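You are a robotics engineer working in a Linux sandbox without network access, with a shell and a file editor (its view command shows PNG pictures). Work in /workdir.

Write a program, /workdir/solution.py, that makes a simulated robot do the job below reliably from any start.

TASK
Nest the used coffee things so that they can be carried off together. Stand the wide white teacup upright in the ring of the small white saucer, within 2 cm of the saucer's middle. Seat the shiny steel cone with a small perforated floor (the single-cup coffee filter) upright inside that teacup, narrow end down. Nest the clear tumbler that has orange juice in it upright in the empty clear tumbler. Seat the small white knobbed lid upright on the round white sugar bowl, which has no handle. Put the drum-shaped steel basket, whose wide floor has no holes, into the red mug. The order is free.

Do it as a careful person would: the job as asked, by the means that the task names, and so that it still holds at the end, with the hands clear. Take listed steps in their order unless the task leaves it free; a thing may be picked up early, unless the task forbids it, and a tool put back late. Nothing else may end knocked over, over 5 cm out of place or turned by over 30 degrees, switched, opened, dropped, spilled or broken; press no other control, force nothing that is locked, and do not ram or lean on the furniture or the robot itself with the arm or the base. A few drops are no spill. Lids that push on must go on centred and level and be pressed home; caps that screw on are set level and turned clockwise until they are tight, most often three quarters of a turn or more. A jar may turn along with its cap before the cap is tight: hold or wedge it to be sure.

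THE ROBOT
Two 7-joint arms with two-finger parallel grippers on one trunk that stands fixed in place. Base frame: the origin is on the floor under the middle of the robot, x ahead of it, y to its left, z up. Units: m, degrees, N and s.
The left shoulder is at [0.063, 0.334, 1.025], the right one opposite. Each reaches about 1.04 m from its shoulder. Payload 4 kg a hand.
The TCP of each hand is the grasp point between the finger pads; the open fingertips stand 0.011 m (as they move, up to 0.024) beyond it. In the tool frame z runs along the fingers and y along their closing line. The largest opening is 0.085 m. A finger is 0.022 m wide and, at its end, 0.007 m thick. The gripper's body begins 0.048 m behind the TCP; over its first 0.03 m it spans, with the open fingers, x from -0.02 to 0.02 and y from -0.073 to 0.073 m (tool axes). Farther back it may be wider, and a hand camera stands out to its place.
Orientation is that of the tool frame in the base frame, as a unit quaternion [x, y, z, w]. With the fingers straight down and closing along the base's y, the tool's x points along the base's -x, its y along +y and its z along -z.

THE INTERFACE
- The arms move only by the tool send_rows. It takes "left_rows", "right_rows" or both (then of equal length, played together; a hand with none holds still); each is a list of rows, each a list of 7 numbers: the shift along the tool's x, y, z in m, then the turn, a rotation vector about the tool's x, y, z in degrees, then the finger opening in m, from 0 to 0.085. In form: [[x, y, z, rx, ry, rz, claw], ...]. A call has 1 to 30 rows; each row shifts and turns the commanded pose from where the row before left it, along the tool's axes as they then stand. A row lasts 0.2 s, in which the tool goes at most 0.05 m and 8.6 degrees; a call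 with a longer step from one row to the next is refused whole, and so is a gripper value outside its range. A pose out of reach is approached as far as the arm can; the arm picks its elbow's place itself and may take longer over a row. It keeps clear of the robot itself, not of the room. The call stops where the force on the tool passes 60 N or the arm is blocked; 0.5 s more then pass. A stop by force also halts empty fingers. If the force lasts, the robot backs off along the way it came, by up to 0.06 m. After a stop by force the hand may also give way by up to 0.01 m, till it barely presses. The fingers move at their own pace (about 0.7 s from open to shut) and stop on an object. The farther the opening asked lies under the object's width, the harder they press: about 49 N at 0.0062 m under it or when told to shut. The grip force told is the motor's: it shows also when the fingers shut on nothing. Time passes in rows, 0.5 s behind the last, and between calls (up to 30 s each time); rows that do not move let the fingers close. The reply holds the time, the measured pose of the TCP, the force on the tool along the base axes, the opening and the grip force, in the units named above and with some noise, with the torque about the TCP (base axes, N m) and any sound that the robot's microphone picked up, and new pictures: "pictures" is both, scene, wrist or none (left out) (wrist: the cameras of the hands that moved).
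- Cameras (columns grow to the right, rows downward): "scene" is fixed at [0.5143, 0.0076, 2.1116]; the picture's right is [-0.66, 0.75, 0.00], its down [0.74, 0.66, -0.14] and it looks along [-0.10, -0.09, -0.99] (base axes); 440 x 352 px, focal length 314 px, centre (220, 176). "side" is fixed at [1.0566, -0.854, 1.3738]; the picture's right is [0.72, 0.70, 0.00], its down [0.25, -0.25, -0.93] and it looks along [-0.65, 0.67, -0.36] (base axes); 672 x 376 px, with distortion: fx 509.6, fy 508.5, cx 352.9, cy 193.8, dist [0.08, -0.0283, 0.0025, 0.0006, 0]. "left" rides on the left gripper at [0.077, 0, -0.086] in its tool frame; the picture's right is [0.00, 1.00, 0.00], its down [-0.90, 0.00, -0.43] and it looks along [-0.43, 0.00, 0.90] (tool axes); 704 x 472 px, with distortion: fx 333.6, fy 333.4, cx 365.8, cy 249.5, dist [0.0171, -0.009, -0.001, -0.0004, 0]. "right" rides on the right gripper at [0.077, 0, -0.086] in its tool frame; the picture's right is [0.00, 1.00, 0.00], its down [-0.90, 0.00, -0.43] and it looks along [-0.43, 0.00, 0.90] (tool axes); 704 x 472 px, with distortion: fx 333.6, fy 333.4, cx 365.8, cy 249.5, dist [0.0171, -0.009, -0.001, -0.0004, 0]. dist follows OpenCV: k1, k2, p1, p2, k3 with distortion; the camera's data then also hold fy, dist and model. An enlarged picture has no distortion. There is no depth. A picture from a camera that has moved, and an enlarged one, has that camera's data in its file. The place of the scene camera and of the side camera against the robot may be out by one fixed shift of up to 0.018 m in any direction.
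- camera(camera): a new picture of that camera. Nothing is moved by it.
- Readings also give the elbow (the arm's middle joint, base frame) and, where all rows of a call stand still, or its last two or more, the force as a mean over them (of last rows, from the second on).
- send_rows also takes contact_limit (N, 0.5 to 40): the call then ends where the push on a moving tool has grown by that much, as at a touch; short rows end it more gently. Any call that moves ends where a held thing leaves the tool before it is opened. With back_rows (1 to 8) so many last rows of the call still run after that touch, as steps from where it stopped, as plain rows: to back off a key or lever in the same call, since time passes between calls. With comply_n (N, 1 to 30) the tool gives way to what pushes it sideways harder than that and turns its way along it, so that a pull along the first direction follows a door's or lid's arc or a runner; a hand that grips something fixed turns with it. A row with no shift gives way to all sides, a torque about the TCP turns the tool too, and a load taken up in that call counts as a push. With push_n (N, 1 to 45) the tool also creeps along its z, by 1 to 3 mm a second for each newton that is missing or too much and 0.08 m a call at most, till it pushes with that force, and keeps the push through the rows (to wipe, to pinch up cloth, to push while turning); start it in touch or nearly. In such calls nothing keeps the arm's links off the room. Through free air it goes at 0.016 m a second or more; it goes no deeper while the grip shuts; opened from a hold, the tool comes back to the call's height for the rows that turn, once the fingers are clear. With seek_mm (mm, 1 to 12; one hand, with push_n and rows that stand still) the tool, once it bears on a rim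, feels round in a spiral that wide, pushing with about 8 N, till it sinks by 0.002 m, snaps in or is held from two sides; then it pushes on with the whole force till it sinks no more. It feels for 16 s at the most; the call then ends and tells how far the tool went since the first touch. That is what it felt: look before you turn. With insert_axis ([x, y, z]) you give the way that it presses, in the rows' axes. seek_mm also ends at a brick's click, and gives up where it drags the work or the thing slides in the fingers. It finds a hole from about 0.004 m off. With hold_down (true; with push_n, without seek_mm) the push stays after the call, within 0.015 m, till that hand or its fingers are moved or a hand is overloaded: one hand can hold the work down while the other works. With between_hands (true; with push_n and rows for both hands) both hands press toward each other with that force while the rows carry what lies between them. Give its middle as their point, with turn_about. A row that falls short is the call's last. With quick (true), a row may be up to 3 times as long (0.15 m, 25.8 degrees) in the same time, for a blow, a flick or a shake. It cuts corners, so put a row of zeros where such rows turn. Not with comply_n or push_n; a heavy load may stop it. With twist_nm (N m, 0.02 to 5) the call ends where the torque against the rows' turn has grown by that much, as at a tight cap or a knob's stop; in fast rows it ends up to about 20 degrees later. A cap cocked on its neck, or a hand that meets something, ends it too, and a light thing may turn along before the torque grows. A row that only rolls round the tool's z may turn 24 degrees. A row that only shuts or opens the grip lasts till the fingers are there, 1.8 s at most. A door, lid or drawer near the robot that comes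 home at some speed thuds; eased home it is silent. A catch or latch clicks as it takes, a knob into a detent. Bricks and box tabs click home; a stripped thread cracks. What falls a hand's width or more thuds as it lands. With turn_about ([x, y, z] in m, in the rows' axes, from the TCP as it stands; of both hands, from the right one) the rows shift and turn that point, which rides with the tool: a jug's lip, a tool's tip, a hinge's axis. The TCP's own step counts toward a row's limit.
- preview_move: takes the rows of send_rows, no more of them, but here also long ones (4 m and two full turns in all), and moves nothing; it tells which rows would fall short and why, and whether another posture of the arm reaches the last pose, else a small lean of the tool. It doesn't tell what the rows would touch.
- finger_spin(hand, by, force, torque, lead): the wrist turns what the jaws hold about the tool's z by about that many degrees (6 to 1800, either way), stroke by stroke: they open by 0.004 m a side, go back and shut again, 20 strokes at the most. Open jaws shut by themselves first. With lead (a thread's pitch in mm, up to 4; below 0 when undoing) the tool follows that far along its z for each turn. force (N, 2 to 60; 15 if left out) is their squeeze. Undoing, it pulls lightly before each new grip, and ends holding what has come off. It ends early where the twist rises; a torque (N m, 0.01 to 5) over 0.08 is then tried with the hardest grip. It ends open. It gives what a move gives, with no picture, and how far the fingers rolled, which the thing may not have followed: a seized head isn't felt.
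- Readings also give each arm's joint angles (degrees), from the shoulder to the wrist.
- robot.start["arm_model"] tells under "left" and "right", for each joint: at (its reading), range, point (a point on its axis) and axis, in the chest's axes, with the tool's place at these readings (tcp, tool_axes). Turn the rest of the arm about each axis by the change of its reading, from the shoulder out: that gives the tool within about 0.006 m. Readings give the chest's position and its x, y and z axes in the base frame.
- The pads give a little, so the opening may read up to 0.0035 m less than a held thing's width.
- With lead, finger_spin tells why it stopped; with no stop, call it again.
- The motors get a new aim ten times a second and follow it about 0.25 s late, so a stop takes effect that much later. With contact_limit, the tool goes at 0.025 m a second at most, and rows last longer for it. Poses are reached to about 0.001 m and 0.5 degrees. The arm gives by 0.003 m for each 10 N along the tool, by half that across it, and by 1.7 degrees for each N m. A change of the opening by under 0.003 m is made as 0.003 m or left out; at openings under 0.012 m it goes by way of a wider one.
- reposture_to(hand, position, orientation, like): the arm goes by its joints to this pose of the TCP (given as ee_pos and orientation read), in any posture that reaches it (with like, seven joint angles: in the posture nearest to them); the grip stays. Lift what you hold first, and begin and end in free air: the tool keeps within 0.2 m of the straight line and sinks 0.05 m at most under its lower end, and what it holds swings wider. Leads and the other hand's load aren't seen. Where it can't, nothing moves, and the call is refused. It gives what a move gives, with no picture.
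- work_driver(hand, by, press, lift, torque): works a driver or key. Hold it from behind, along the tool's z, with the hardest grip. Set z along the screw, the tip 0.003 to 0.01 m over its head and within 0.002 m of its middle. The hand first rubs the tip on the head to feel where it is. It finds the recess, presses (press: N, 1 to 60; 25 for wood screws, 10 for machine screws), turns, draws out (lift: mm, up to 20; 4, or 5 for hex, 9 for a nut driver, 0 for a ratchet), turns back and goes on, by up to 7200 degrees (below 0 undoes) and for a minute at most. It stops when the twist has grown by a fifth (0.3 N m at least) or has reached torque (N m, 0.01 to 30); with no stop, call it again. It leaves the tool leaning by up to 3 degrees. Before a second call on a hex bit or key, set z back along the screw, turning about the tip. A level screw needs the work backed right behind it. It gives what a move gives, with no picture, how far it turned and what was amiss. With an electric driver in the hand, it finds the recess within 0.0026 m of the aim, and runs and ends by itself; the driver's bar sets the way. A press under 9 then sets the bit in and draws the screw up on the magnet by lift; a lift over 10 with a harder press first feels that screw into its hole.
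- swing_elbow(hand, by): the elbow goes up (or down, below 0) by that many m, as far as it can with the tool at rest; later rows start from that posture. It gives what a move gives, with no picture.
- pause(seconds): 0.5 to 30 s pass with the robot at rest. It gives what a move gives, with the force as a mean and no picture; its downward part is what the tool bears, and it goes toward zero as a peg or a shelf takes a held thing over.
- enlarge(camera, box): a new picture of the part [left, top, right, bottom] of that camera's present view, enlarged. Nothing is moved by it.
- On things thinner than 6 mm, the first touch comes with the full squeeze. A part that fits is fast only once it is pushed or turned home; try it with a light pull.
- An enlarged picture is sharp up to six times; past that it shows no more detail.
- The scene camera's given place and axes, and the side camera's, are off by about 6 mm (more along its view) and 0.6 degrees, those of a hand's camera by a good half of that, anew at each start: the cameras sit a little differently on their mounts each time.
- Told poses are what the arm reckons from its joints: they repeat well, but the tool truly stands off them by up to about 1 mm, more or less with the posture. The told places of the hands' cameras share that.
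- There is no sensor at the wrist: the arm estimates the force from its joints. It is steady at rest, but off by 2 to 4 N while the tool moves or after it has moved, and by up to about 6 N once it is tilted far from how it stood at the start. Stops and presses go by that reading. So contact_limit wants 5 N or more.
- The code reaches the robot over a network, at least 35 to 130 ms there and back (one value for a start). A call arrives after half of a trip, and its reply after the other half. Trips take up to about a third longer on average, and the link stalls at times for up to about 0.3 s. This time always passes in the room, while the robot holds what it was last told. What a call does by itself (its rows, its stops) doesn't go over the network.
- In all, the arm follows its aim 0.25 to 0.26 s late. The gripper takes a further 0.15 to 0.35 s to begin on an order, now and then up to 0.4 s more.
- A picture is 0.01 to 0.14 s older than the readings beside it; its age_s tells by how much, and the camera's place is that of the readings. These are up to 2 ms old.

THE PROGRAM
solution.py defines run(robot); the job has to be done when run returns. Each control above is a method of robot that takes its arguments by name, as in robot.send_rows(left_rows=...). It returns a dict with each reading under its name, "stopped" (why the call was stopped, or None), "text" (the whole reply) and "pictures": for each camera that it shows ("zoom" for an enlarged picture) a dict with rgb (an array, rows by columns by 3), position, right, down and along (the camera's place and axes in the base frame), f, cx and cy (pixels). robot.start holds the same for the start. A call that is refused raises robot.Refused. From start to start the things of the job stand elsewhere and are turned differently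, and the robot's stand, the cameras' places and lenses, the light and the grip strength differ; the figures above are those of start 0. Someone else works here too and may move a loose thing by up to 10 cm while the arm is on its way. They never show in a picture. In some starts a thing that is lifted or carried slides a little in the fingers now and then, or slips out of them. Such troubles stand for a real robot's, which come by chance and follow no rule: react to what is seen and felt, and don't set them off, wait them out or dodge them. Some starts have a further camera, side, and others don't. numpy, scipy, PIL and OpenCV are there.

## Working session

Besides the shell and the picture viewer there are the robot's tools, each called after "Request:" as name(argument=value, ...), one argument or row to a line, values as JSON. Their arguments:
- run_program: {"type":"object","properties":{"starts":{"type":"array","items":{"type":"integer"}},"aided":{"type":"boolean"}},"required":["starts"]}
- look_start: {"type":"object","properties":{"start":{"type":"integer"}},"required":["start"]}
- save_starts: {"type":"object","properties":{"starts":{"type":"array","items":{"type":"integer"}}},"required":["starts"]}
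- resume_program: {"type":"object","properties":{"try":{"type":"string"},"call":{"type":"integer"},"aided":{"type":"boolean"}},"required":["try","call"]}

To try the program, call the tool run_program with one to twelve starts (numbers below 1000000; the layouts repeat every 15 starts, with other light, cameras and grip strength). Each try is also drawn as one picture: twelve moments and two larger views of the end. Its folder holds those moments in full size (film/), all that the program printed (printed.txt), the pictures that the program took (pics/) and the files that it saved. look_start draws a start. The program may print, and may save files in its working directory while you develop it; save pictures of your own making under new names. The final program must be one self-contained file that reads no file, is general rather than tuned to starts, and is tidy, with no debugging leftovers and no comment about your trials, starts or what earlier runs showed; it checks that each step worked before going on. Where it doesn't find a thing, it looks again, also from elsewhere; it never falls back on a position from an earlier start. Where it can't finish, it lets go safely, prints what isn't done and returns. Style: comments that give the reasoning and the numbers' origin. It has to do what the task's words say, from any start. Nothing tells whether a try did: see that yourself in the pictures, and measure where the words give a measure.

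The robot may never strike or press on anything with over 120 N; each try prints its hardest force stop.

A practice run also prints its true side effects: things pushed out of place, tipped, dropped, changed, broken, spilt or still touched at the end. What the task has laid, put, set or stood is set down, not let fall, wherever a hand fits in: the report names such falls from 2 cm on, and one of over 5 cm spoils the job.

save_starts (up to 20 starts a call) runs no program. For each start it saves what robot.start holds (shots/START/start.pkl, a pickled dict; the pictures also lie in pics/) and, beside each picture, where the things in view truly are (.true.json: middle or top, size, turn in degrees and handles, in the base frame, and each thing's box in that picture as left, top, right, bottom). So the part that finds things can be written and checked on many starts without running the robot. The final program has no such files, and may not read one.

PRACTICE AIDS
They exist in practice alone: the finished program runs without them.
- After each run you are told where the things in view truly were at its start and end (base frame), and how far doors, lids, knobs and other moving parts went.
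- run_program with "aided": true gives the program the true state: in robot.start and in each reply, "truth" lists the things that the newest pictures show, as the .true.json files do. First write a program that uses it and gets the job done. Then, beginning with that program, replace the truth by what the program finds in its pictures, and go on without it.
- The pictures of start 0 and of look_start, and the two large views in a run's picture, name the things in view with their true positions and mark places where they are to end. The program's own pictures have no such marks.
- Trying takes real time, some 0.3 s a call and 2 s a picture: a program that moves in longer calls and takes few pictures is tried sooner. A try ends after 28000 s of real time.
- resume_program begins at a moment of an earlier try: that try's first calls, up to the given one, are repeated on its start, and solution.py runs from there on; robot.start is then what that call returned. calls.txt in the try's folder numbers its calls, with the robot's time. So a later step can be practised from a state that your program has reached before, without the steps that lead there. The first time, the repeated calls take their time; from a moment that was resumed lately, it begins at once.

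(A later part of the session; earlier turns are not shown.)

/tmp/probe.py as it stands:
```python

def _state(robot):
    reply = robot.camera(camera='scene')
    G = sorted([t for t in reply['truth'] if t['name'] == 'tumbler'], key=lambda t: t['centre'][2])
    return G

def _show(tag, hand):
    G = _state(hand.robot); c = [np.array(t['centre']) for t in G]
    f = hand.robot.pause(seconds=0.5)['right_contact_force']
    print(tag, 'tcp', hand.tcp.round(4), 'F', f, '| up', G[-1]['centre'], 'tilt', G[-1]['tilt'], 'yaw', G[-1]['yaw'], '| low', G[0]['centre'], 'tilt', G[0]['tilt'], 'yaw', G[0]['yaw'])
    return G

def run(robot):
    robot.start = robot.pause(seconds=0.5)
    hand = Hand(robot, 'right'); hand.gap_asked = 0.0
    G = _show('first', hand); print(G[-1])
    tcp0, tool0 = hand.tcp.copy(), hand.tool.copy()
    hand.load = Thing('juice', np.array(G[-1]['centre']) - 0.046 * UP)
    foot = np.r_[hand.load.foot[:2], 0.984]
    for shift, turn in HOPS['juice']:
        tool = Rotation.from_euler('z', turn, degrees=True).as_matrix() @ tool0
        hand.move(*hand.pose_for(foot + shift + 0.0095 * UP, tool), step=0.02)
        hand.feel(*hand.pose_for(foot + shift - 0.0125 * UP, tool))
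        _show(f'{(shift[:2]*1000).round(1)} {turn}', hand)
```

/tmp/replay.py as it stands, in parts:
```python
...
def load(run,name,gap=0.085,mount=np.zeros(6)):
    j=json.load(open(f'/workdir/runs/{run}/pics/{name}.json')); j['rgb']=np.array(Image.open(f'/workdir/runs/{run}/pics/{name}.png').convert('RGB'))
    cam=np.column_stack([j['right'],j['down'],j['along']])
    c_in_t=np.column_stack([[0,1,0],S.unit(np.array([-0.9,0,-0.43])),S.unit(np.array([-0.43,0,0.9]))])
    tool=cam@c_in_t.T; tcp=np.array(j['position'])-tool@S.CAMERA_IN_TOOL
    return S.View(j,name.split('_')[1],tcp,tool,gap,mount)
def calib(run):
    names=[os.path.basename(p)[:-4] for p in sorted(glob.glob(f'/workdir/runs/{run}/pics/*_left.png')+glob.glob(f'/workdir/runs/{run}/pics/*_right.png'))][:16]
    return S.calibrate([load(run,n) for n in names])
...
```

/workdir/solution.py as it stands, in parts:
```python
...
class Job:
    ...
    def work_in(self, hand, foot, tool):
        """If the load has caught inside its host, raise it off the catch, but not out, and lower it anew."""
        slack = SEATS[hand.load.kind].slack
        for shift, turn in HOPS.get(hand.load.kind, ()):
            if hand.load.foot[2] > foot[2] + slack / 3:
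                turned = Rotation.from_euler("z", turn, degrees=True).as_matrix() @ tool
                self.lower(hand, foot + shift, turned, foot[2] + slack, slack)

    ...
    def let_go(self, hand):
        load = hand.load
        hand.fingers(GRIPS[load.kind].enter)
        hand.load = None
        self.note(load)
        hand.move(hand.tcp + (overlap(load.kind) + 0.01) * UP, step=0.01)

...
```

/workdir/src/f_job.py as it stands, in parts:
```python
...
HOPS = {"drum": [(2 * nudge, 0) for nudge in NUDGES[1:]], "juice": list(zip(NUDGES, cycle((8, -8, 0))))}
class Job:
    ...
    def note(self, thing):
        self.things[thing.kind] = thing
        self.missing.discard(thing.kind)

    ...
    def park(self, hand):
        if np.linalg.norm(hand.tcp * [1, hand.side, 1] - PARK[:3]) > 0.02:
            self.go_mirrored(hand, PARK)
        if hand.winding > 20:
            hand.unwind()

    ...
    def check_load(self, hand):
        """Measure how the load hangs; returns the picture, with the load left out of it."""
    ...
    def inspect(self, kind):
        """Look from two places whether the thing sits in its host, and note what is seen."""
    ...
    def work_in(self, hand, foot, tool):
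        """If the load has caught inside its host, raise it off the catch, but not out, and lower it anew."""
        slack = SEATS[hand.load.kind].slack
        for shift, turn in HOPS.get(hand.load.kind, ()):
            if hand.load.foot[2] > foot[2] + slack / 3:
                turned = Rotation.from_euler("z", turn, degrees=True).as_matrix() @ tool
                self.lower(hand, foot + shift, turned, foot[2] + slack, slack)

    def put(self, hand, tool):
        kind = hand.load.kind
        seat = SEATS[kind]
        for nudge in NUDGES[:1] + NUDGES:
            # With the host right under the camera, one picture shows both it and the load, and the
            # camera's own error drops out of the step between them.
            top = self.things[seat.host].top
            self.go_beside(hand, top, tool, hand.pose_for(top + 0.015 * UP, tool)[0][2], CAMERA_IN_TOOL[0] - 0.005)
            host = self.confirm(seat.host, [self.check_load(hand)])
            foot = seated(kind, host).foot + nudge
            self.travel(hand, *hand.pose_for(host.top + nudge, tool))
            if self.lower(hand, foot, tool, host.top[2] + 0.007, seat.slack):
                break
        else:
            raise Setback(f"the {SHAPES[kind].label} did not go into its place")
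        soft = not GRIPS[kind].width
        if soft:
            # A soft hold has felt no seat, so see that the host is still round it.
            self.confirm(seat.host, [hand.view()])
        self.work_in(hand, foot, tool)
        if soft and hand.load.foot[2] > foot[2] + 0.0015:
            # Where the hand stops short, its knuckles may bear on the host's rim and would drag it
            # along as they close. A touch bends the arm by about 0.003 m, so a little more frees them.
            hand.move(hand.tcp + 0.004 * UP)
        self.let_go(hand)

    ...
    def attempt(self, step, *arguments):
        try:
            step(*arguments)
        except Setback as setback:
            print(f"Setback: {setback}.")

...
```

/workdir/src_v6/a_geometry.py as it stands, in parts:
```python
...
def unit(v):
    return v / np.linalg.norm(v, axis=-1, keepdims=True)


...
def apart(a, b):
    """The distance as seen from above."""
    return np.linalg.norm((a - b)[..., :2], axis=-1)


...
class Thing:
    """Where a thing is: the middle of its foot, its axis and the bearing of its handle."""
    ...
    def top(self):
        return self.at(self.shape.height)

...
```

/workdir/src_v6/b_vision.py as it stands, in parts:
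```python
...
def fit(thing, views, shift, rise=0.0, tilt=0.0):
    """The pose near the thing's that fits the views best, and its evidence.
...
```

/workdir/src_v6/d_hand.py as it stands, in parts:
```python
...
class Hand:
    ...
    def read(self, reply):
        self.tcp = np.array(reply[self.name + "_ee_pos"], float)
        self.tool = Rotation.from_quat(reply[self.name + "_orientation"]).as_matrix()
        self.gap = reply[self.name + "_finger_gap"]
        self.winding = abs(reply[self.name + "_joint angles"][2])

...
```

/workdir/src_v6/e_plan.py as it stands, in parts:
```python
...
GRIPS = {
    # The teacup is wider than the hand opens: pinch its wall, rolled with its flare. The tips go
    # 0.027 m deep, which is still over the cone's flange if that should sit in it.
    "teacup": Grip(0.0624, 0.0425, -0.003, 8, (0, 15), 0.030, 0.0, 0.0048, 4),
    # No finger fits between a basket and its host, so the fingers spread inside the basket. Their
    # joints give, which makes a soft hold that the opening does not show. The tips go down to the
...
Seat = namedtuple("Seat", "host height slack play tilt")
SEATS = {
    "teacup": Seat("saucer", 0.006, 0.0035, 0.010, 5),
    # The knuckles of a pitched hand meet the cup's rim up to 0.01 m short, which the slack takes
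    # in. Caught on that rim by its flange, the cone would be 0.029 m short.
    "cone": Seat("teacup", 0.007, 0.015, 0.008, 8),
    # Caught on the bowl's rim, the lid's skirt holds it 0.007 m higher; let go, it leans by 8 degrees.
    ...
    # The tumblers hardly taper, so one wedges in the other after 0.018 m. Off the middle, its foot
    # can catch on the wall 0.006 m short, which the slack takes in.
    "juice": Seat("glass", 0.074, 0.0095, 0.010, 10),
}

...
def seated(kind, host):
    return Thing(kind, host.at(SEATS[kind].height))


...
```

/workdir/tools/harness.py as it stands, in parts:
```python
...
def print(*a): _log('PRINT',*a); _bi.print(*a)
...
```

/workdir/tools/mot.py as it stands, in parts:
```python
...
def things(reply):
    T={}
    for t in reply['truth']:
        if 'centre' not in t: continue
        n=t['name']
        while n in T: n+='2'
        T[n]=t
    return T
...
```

```bash
cd /workdir && cat > /tmp/tilts.py <<'E'
import sys
exec(open('/tmp/replay.py').read().split("if __name__")[0])
from multiprocessing import Pool
def one(run):
    names=[os.path.basename(p)[:-4] for p in sorted(glob.glob(f'/workdir/runs/{run}/pics/*_left.png')+glob.glob(f'/workdir/runs/{run}/pics/*_right.png'))]
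    c=calib(run)
    if c is None: return run+' nocal'
    mounts,counter=c; out=f'{run} c{(counter-0.91)*1000:+.1f}'
    for pair in (names[-12:-10],names[-10:-8]):
        vs=[load(run,n,0.085,mounts[n.split('_')[1]]) for n in pair]
        v=vs[0]; cam=v.told_axes
        c_in_t=np.column_stack([[0,1,0],S.unit(np.array([-0.9,0,-0.43])),S.unit(np.array([-0.43,0,0.9]))])
        tool=cam@c_in_t.T; tcp=v.told_place-tool@S.CAMERA_IN_TOOL
        p=tcp+0.01*tool[:,0]; top=p+tool[:,2]*(counter+0.166-p[2])/tool[2,2]
        goal=S.Thing('juice',np.r_[top[:2],counter+0.074])
        t,s=S.fit(goal,vs,0.003,0.003,5)
        out+=f' | tilt {t.tilt:.1f} dz {(t.foot[2]-goal.foot[2])*1000:+.1f} topoff {S.apart(t.top,goal.top)*1000:.1f} s {s:.2f}'
    return out
runs=[os.path.basename(p) for pat in ('035','052','053','057') for p in sorted(glob.glob(f'/workdir/runs/{pat}_start*'))]
with Pool(min(8,os.cpu_count())) as P:
    for r in P.imap(one,runs): print(r,flush=True)
E
OMP_NUM_THREADS=1 timeout 570 python3 /tmp/tilts.py
```

```text
035_start1000 c+0.5 | tilt 5.1 dz +1.4 topoff 8.9 s 0.76 | tilt 5.2 dz +1.5 topoff 9.2 s 0.75
035_start1001 c+0.1 | tilt 1.3 dz -0.7 topoff 1.3 s 0.75 | tilt 1.6 dz -2.4 topoff 1.6 s 0.76
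035_start1002 c-0.4 | tilt 0.1 dz -2.0 topoff 1.3 s 0.85 | tilt 0.3 dz -2.2 topoff 0.8 s 0.84
035_start1003 c-0.2 | tilt 1.2 dz -2.4 topoff 1.0 s 0.87 | tilt 1.2 dz -2.7 topoff 0.7 s 0.87
035_start1004 c+0.5 | tilt 0.2 dz -1.5 topoff 1.2 s 0.87 | tilt 0.2 dz -1.6 topoff 1.2 s 0.86
035_start1005 c+0.1 | tilt 1.0 dz -1.8 topoff 0.9 s 0.86 | tilt 1.1 dz -0.0 topoff 1.6 s 0.87
035_start1006 c-0.0 | tilt 1.2 dz -1.7 topoff 1.1 s 0.84 | tilt 1.0 dz -1.6 topoff 1.4 s 0.84
035_start1007 c-1.3 | tilt 0.8 dz -0.8 topoff 1.4 s 0.84 | tilt 0.7 dz -1.3 topoff 1.2 s 0.85
035_start1008 c-0.5 | tilt 0.3 dz -1.3 topoff 1.4 s 0.77 | tilt 0.5 dz -1.1 topoff 2.1 s 0.78
035_start1009 c-0.5 | tilt 0.9 dz -0.2 topoff 1.5 s 0.77 | tilt 0.9 dz -0.5 topoff 1.9 s 0.78
035_start1010 c-0.5 | tilt 0.1 dz -0.3 topoff 1.6 s 0.84 | tilt 0.0 dz -0.6 topoff 1.0 s 0.83
035_start1011 c-0.1 | tilt 1.3 dz -0.1 topoff 2.4 s 0.81 | tilt 0.8 dz +0.5 topoff 1.5 s 0.76
052_start2000 c-0.4 | tilt 0.8 dz -1.5 topoff 1.5 s 0.81 | tilt 0.8 dz -2.0 topoff 0.4 s 0.84
052_start2001 c+0.1 | tilt 0.6 dz -2.3 topoff 0.9 s 0.85 | tilt 0.6 dz -1.8 topoff 0.9 s 0.84
052_start2002 c-0.2 | tilt 0.1 dz -1.2 topoff 0.7 s 0.77 | tilt 0.3 dz -1.9 topoff 1.7 s 0.80
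052_start2003 c-0.2 | tilt 0.9 dz -2.1 topoff 1.4 s 0.81 | tilt 0.7 dz -2.2 topoff 2.2 s 0.80
052_start2004 c-0.0 | tilt 0.4 dz -1.9 topoff 0.3 s 0.87 | tilt 0.4 dz -2.1 topoff 1.6 s 0.86
052_start2005 c+0.1 | tilt 0.5 dz -1.9 topoff 0.3 s 0.83 | tilt 0.7 dz -2.1 topoff 0.3 s 0.82
052_start2006 c-0.0 | tilt 1.9 dz -1.4 topoff 1.4 s 0.81 | tilt 2.0 dz -3.1 topoff 3.7 s 0.81
052_start2007 c+0.5 | tilt 1.1 dz -1.8 topoff 1.7 s 0.87 | tilt 1.3 dz -0.1 topoff 1.7 s 0.80
052_start2008 c-0.3 | tilt 0.5 dz -1.1 topoff 0.5 s 0.86 | tilt 1.2 dz -2.8 topoff 1.1 s 0.87
052_start2009 c-0.1 | tilt 0.4 dz -0.9 topoff 1.6 s 0.83 | tilt 0.6 dz -1.1 topoff 1.9 s 0.80
052_start2010 c-0.2 | tilt 0.2 dz +0.1 topoff 1.0 s 0.75 | tilt 0.3 dz -0.6 topoff 0.8 s 0.76
052_start2011 c-0.3 | tilt 1.5 dz -0.9 topoff 1.3 s 0.81 | tilt 1.8 dz -0.8 topoff 2.9 s 0.79
053_start2012 c-0.1 | tilt 2.4 dz -1.9 topoff 5.2 s 0.84 | tilt 2.4 dz -1.9 topoff 3.4 s 0.83
053_start2013 c-0.3 | tilt 0.3 dz -1.3 topoff 1.1 s 0.87 | tilt 0.3 dz -2.8 topoff 0.6 s 0.86
053_start2014 c-0.4 | tilt 1.1 dz -1.7 topoff 1.1 s 0.87 | tilt 1.1 dz -1.6 topoff 2.2 s 0.88
053_start2015 c+0.1 | tilt 0.5 dz -0.6 topoff 1.5 s 0.74 | tilt 0.8 dz -0.4 topoff 1.2 s 0.76
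053_start2016 c+0.1 | tilt 0.9 dz -1.3 topoff 1.4 s 0.78 | tilt 0.5 dz -1.0 topoff 2.6 s 0.76
053_start2017 c-0.7 | tilt 0.5 dz -0.9 topoff 0.6 s 0.78 | tilt 0.5 dz -0.8 topoff 1.5 s 0.78
053_start2018 c-0.1 | tilt 1.3 dz -1.5 topoff 1.4 s 0.84 | tilt 1.2 dz -1.8 topoff 1.0 s 0.85
053_start2019 c-0.6 | tilt 0.6 dz -1.0 topoff 1.2 s 0.87 | tilt 0.5 dz -1.3 topoff 1.2 s 0.86
053_start2020 c+0.4 | tilt 1.0 dz -0.8 topoff 1.3 s 0.77 | tilt 1.1 dz -3.3 topoff 2.9 s 0.78
053_start2021 c-0.0 | tilt 1.2 dz -3.5 topoff 1.3 s 0.87 | tilt 1.3 dz -3.5 topoff 2.6 s 0.87
053_start2022 c-0.5 | tilt 12.9 dz +1.6 topoff 7.0 s 0.20 | tilt 0.3 dz -1.6 topoff 2.3 s 0.87
053_start2023 c-0.1 | tilt 0.3 dz -1.4 topoff 0.6 s 0.88 | tilt 0.3 dz -1.3 topoff 0.9 s 0.87
057_start3003 c+0.2 | tilt 0.3 dz -1.3 topoff 1.0 s 0.79 | tilt 0.3 dz -1.3 topoff 1.2 s 0.81
057_start3004 c-0.3 | tilt 0.6 dz -0.8 topoff 0.5 s 0.86 | tilt 0.6 dz -0.9 topoff 0.4 s 0.85
057_start3005 c-0.3 | tilt 1.1 dz -1.0 topoff 0.9 s 0.81 | tilt 0.8 dz -1.0 topoff 1.5 s 0.83
057_start3006 c-0.3 | tilt 0.4 dz -2.3 topoff 0.3 s 0.87 | tilt 0.4 dz -2.1 topoff 1.2 s 0.87
057_start3007 c-0.7 | tilt 0.4 dz -1.2 topoff 0.5 s 0.81 | tilt 0.2 dz -1.3 topoff 1.2 s 0.81
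057_start3008 c-0.3 | tilt 0.3 dz -1.7 topoff 1.6 s 0.85 | tilt 0.3 dz -1.7 topoff 1.6 s 0.82
057_start3009 c-1.1 | tilt 4.8 dz +0.1 topoff 5.0 s 0.62 | tilt 5.2 dz -0.6 topoff 6.0 s 0.69
057_start3010 c-0.7 | tilt 0.8 dz -0.9 topoff 0.5 s 0.76 | tilt 1.2 dz -1.2 topoff 1.1 s 0.78
057_start3011 c+0.0 | tilt 1.0 dz -3.1 topoff 0.5 s 0.81 | tilt 0.9 dz -3.4 topoff 0.6 s 0.79
057_start3012 c+0.2 | tilt 0.3 dz -2.1 topoff 0.5 s 0.88 | tilt 0.1 dz -1.7 topoff 0.5 s 0.87
057_start3013 c-0.2 | tilt 0.8 dz -1.0 topoff 0.6 s 0.77 | tilt 0.3 dz -0.2 topoff 1.5 s 0.76
057_start3014 c+1.0 | tilt 0.6 dz -1.6 topoff 1.3 s 0.84 | tilt 0.7 dz -3.3 topoff 1.7 s 0.84
```

```bash
cd /workdir && python3 - <<'E'
p='src/f_job.py'; s=open(p).read()
old='''        slack = SEATS[hand.load.kind].slack
        for shift, turn in HOPS.get(hand.load.kind, ()):
            if hand.load.foot[2] > foot[2] + slack / 3:
'''
new='''        kind = hand.load.kind
        slack = SEATS[kind].slack
        caught = foot[2] + slack / 3
        for shift, turn in HOPS.get(kind, ()):
            if hand.load.foot[2] > caught and GRIPS[kind].width:
                self.check_load(hand)  # in a firm hold, a slide in the fingers feels just like a catch
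            if hand.load.foot[2] > caught:
'''
assert s.count(old)==1; open(p,'w').write(s.replace(old,new))
p='src/e_plan.py'; s=open(p).read()
old='''    # can catch on the wall 0.006 m short, which the slack takes in.
    "juice": Seat("glass", 0.074, 0.0095, 0.010, 10),
'''
new='''    # can catch on the wall 0.006 m short, which the slack takes in. Let go there, it leans by
    # 5 degrees and rocks; seated, its play allows half of that.
    "juice": Seat("glass", 0.074, 0.0095, 0.010, 3.7),
'''
assert s.count(old)==1; open(p,'w').write(s.replace(old,new))
E
tools/build.sh && cp solution.py tools/final_v7.py
cat > /tmp/mkretake.py <<'E'
import sys
exec(open('/tmp/replay.py').read().split("if __name__")[0])
run=sys.argv[1]; mounts,counter=calib(run)
open('/tmp/probe.py','w').write(f'''
MOUNTS={ {k:v.tolist() for k,v in mounts.items()} }; COUNTER={float(counter)}
def _truth(robot):
    return robot.camera(camera='scene')['truth']
def _show(tag, robot):
    G = sorted([t for t in _truth(robot) if t['name'] == 'tumbler'], key=lambda t: t['centre'][2])
    print(tag, ' | '.join(f"{{t['centre']}} tilt {{t['tilt']}} yaw {{t['yaw']}}" for t in G[::-1]))
    return G
def _wrap(name):
    f = getattr(Job, name)
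    def g(self, *a):
        r = f(self, *a); h = self.hands[1]
        _show(name + (f' est {{h.load.foot[2]:.4f}}' if h.load else ''), self.robot); return r
    setattr(Job, name, g)
def run(robot):
    robot.start = robot.pause(seconds=0.5)
    job = Job(robot); job.counter = COUNTER
    for h in job.hands: h.mount = np.array(MOUNTS[h.name])
    G = _show('start', robot)
    job.note(Thing('glass', [*{sys.argv[2]}, COUNTER])); job.note(Thing('mug', [*{sys.argv[3]}, COUNTER]))
    job.note(seated('juice', job.things['glass']))
    job.inspect('juice'); print('done', job.done, 'tilt', job.things['juice'].tilt)
    for n in ('take', 'lift', 'lower', 'let_go'): _wrap(n)
    for _ in range(4):
        if 'juice' not in job.done:
            job.attempt(job.transfer, 'juice'); print('done', job.done, 'tilt', job.things['juice'].tilt)
    job.park(job.hands[1])
''')
E
python3 /tmp/mkretake.py 057_start3009 "(0.5237,-0.4858)" "(0.617,-0.334)" && cat tools/final_v7.py /tmp/probe.py > solution.py
```

```text
1058 solution.py
```

Request:
resume_program(
  try="057_start3009",
  call=162,
  aided=true,
)

```text
start 3009: the program ran to its end; ended at 355 s after 60 calls; force stops 0; side effects: none; picture: runs/059_start3009/film.png
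truly, at the start (base frame, m): teacup middle [0.631, 0.483, 0.941], turned -90.0 degrees; saucer middle [0.506, 0.295, 0.92], turned 90.0 degrees; single filter basket middle [0.553, 0.086, 0.923], turned 147.0 degrees; teacup top [0.631, 0.495, 0.917], turned -90.0 degrees; sugar bowl lid middle [0.51, -0.02, 0.928], turned -90.0 degrees; sugar bowl middle [0.67, 0.043, 0.942], turned 3.0 degrees; tumbler middle [0.497, -0.129, 0.956], turned 117.0 degrees; tumbler middle [0.524, -0.485, 0.956], turned -161.0 degrees; blind filter basket middle [0.655, -0.145, 0.922], turned 147.0 degrees; mug middle [0.635, -0.333, 0.957], turned 4.0 degrees
truly, at the end (base frame, m): teacup middle [0.508, 0.282, 0.947], turned -88.0 degrees; saucer middle [0.506, 0.295, 0.92], turned 90.0 degrees; single filter basket middle [0.508, 0.294, 0.936], turned 150.0 degrees; teacup top [0.507, 0.294, 0.923], turned -88.0 degrees; sugar bowl lid middle [0.67, 0.042, 0.986], turned -75.0 degrees; sugar bowl middle [0.67, 0.043, 0.942], turned 3.0 degrees; tumbler middle [0.524, -0.485, 1.03], turned 103.0 degrees; tumbler middle [0.525, -0.485, 0.956], turned -173.0 degrees; blind filter basket middle [0.616, -0.334, 0.965], turned 133.0 degrees; mug middle [0.635, -0.333, 0.957], turned 4.0 degrees
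start [0.522, -0.486, 1.033] tilt 5 yaw 108.0 | [0.524, -0.486, 0.957] tilt 1 yaw -160.0
done set() tilt 5.6987671896564525
Setback: the tumbler with juice is not where it was.
done set() tilt 5.6987671896564525
take est 0.9832 [0.523, -0.483, 1.033] tilt 5 yaw 94.0 | [0.525, -0.485, 0.956] tilt 0 yaw -173.0
lift est 1.0219 [0.523, -0.482, 1.068] tilt 5 yaw 95.0 | [0.524, -0.485, 0.956] tilt 0 yaw -173.0
lower est 1.0010 [0.526, -0.484, 1.047] tilt 2 yaw 95.0 | [0.524, -0.485, 0.956] tilt 0 yaw -173.0
lower est 0.9884 [0.525, -0.484, 1.035] tilt 0 yaw 95.0 | [0.524, -0.485, 0.956] tilt 0 yaw -173.0
lower est 0.9839 [0.524, -0.485, 1.03] tilt 0 yaw 103.0 | [0.524, -0.485, 0.956] tilt 0 yaw -173.0
let_go [0.524, -0.485, 1.03] tilt 0 yaw 103.0 | [0.525, -0.485, 0.956] tilt 0 yaw -173.0
done {'juice'} tilt 0.5082578544683783
```

```bash
cd /workdir && cp tools/final_v7.py solution.py && echo restored
```

```text
restored
```

Request:
run_program(
  starts=[3009,2012,1000],
  aided=false,
)

```text
start 3009: the program ran to its end; ended at 294 s after 175 calls; force stops 0; side effects: none; picture: runs/060_start3009/film.png
truly, at the start (base frame, m): teacup middle [0.631, 0.483, 0.941], turned -90.0 degrees; saucer middle [0.506, 0.295, 0.92], turned 90.0 degrees; single filter basket middle [0.553, 0.086, 0.923], turned 147.0 degrees; teacup top [0.631, 0.495, 0.917], turned -90.0 degrees; sugar bowl lid middle [0.51, -0.02, 0.928], turned -90.0 degrees; sugar bowl middle [0.67, 0.043, 0.942], turned 3.0 degrees; tumbler middle [0.497, -0.129, 0.956], turned 117.0 degrees; tumbler middle [0.524, -0.485, 0.956], turned -161.0 degrees; blind filter basket middle [0.655, -0.145, 0.922], turned 147.0 degrees; mug middle [0.635, -0.333, 0.957], turned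 4.0 degrees
truly, at the end (base frame, m): teacup middle [0.507, 0.283, 0.947], turned -89.0 degrees; saucer middle [0.506, 0.295, 0.92], turned 90.0 degrees; single filter basket middle [0.507, 0.295, 0.936], turned 149.0 degrees; teacup top [0.507, 0.295, 0.923], turned -89.0 degrees; sugar bowl lid middle [0.671, 0.042, 0.986], turned -75.0 degrees; sugar bowl middle [0.67, 0.043, 0.942], turned 3.0 degrees; tumbler middle [0.523, -0.485, 1.03], turned 102.0 degrees; tumbler middle [0.524, -0.485, 0.956], turned -161.0 degrees; blind filter basket middle [0.617, -0.334, 0.965], turned 148.0 degrees; mug middle [0.635, -0.333, 0.957], turned 4.0 degrees
truly, parts that move: power button slides from 0 (shut) to 2 (open) mm: -0 at the start, -0 to -0 on the way, -0 at the end; one-cup button slides from 0 (shut) to 2 (open) mm: -0 at the start, -0 to -0 on the way, -0 at the end; two-cup button slides from 0 (shut) to 2 (open) mm: -0 at the start, -0 to -0 on the way, -0 at the end; hot water button slides from 0 (shut) to 2 (open) mm: -0 at the start, -0 to -0 on the way, -0 at the end; steam knob turns from 0 (shut) to 90 (open) degrees: 0 at the start, 0 to 0 on the way, 0 at the end; kitchen scale tare button slides from 0 (shut) to 2 (open) mm: -0 at the start, -0 to -0 on the way, -0 at the end; steam wand turns from 0 (shut) to 38 (open) degrees: -0 at the start, -0 to -0 on the way, -0 at the end

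start 2012: the program ran to its end; ended at 279 s after 175 calls; force stops 0; side effects: none; picture: runs/060_start2012/film.png
truly, at the start (base frame, m): teacup middle [0.375, 0.248, 0.941], turned -90.0 degrees; saucer middle [0.522, 0.191, 0.92], turned 0.0 degrees; single filter basket middle [0.388, 0.072, 0.923], turned -169.0 degrees; teacup top [0.375, 0.26, 0.917], turned -90.0 degrees; sugar bowl lid middle [0.41, -0.07, 0.928], turned -90.0 degrees; sugar bowl middle [0.547, -0.008, 0.942], turned -71.0 degrees; tumbler middle [0.477, -0.186, 0.956], turned 99.0 degrees; tumbler middle [0.457, -0.319, 0.956], turned -105.0 degrees; blind filter basket middle [0.57, -0.25, 0.922], turned -90.0 degrees; mug middle [0.494, -0.49, 0.957], turned -54.0 degrees
truly, at the end (base frame, m): teacup middle [0.524, 0.183, 0.947], turned -90.0 degrees; saucer middle [0.522, 0.191, 0.92], turned 0.0 degrees; single filter basket middle [0.522, 0.194, 0.936], turned -169.0 degrees; teacup top [0.524, 0.195, 0.923], turned -90.0 degrees; sugar bowl lid middle [0.547, -0.008, 0.986], turned -70.0 degrees; sugar bowl middle [0.547, -0.008, 0.942], turned -71.0 degrees; tumbler middle [0.457, -0.319, 1.03], turned 101.0 degrees; tumbler middle [0.457, -0.319, 0.956], turned -105.0 degrees; blind filter basket middle [0.482, -0.476, 0.964], turned -90.0 degrees; mug middle [0.494, -0.49, 0.957], turned -54.0 degrees; grinder brush middle [0.627, 0.651, 0.92], turned -88.0 degrees; sponge middle [0.645, -0.67, 0.926]; teaspoon middle [0.645, 0.47, 0.917], turned -87.0 degrees; steel milk jug middle [0.71, -0.54, 0.965], turned 110.0 degrees
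truly, parts that move: power button slides from 0 (shut) to 2 (open) mm: -0 at the start, -0 to -0 on the way, -0 at the end; one-cup button slides from 0 (shut) to 2 (open) mm: -0 at the start, -0 to -0 on the way, -0 at the end; grind size dial turns from 0 (shut) to 120 (open) degrees: 60 at the start, 60 to 60 on the way, 60 at the end; two-cup button slides from 0 (shut) to 2 (open) mm: -0 at the start, -0 to -0 on the way, -0 at the end; hot water button slides from 0 (shut) to 2 (open) mm: -0 at the start, -0 to -0 on the way, -0 at the end; kitchen scale tare button slides from 0 (shut) to 2 (open) mm: -0 at the start, -0 to -0 on the way, -0 at the end; steam knob turns from 0 (shut) to 90 (open) degrees: 0 at the start, 0 to 0 on the way, 0 at the end; steam wand turns from 0 (shut) to 38 (open) degrees: -0 at the start, -0 to -0 on the way, -0 at the end

start 1000: the program ran to its end; ended at 270 s after 176 calls; force stops 0; side effects: none; picture: runs/060_start1000/film.png
truly, at the start (base frame, m): teacup middle [0.537, 0.575, 0.941], turned -90.0 degrees; saucer middle [0.487, 0.4, 0.92], turned -42.0 degrees; single filter basket middle [0.574, 0.039, 0.923], turned -158.0 degrees; teacup top [0.537, 0.587, 0.917], turned -90.0 degrees; sugar bowl lid middle [0.513, 0.203, 0.928], turned -21.0 degrees; sugar bowl middle [0.609, -0.072, 0.942], turned -97.0 degrees; tumbler middle [0.466, -0.128, 0.956], turned -75.0 degrees; tumbler middle [0.445, -0.403, 0.956], turned -107.0 degrees; blind filter basket middle [0.611, -0.189, 0.922], turned -51.0 degrees; mug middle [0.585, -0.462, 0.957], turned -36.0 degrees
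truly, at the end (base frame, m): teacup middle [0.485, 0.39, 0.947], turned -108.0 degrees; saucer middle [0.487, 0.4, 0.92], turned -42.0 degrees; single filter basket middle [0.489, 0.4, 0.936], turned -144.0 degrees; teacup top [0.489, 0.401, 0.923], turned -108.0 degrees; sugar bowl lid middle [0.609, -0.072, 0.986], turned -21.0 degrees; sugar bowl middle [0.609, -0.072, 0.942], turned -97.0 degrees; tumbler middle [0.446, -0.404, 1.03], turned -89.0 degrees; tumbler middle [0.445, -0.404, 0.956], turned -105.0 degrees; blind filter basket middle [0.57, -0.454, 0.935], turned -7.0 degrees; mug middle [0.585, -0.462, 0.957], turned -35.0 degrees; sponge middle [0.695, -0.62, 0.926]; grinder brush middle [0.677, 0.701, 0.92], turned -88.0 degrees; teaspoon middle [0.695, 0.52, 0.917], turned -87.0 degrees
truly, parts that move: power button slides from 0 (shut) to 2 (open) mm: -0 at the start, -0 to -0 on the way, -0 at the end; one-cup button slides from 0 (shut) to 2 (open) mm: -0 at the start, -0 to -0 on the way, -0 at the end; two-cup button slides from 0 (shut) to 2 (open) mm: -0 at the start, -0 to -0 on the way, -0 at the end; hot water button slides from 0 (shut) to 2 (open) mm: -0 at the start, -0 to -0 on the way, -0 at the end; grind size dial turns from 0 (shut) to 120 (open) degrees: 60 at the start, 60 to 60 on the way, 60 at the end; kitchen scale tare button slides from 0 (shut) to 2 (open) mm: -0 at the start, -0 to -0 on the way, -0 at the end; steam knob turns from 0 (shut) to 90 (open) degrees: 0 at the start, 0 to 0 on the way, 0 at the end; steam wand turns from 0 (shut) to 38 (open) degrees: -0 at the start, -0 to -0 on the way, -0 at the end
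```

```bash
cd /workdir && python3 - <<'E'
s=open('/tmp/probe.py').read()
head=s[:s.index("def run(robot):")]
open('/tmp/probe2.py','w').write(head+'''def run(robot):
    robot.start = robot.pause(seconds=0.5)
    job = Job(robot); job.counter = COUNTER
    for h in job.hands: h.mount = np.array(MOUNTS[h.name])
    hand = job.hands[1]; hand.gap_asked = 0.0
    _show('start', robot)
    job.note(Thing('glass', [0.5237, -0.4858, COUNTER]))
    foot = seated('juice', job.things['glass']).foot
    hand.load = Thing('juice', np.r_[foot[:2], hand.tcp[2] - 0.082]); hand.gripped = hand.carried
    print('seat', foot[2], 'as gripped', hand.load.foot[2])
    for n in ('check_load', 'lower', 'let_go'): _wrap(n)
    job.work_in(hand, foot, hand.tool); job.let_go(hand)
    job.inspect('juice'); print('done', job.done, 'tilt', job.things['juice'].tilt)
''')
E
cat tools/final_v7.py /tmp/probe2.py > solution.py
```

```text
(no output)
```

Request:
resume_program(
  try="057_start3009",
  call=146,
  aided=true,
)

```text
start 3009: the program ran to its end; ended at 270 s after 11 calls; force stops 0; side effects: none; picture: runs/061_start3009/film.png
truly, at the start (base frame, m): teacup middle [0.631, 0.483, 0.941], turned -90.0 degrees; saucer middle [0.506, 0.295, 0.92], turned 90.0 degrees; single filter basket middle [0.553, 0.086, 0.923], turned 147.0 degrees; teacup top [0.631, 0.495, 0.917], turned -90.0 degrees; sugar bowl lid middle [0.51, -0.02, 0.928], turned -90.0 degrees; sugar bowl middle [0.67, 0.043, 0.942], turned 3.0 degrees; tumbler middle [0.497, -0.129, 0.956], turned 117.0 degrees; tumbler middle [0.524, -0.485, 0.956], turned -161.0 degrees; blind filter basket middle [0.655, -0.145, 0.922], turned 147.0 degrees; mug middle [0.635, -0.333, 0.957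], turned 4.0 degrees
truly, at the end (base frame, m): teacup middle [0.508, 0.282, 0.947], turned -88.0 degrees; saucer middle [0.506, 0.295, 0.92], turned 90.0 degrees; single filter basket middle [0.508, 0.294, 0.936], turned 150.0 degrees; teacup top [0.507, 0.294, 0.923], turned -88.0 degrees; sugar bowl lid middle [0.67, 0.042, 0.986], turned -75.0 degrees; sugar bowl middle [0.67, 0.043, 0.942], turned 3.0 degrees; tumbler middle [0.524, -0.485, 1.03], turned 103.0 degrees; tumbler middle [0.524, -0.485, 0.956], turned -160.0 degrees; blind filter basket middle [0.616, -0.334, 0.965], turned 133.0 degrees; mug middle [0.635, -0.333, 0.957], turned 4.0 degrees
start [0.524, -0.485, 1.03] tilt 0 yaw 103.0 | [0.524, -0.485, 0.956] tilt 0 yaw -160.0
seat 0.9829459086250742 as gripped 0.9905
check_load est 0.9856 [0.524, -0.485, 1.03] tilt 0 yaw 103.0 | [0.524, -0.485, 0.956] tilt 0 yaw -160.0
let_go [0.524, -0.485, 1.03] tilt 0 yaw 103.0 | [0.524, -0.485, 0.956] tilt 0 yaw -160.0
done {'juice'} tilt 0.13735974954758604
```

```bash
cd /workdir && cp tools/final_v7.py solution.py && cmp solution.py runs/060_start1000/solution.py && echo restored
```

```text
restored
```

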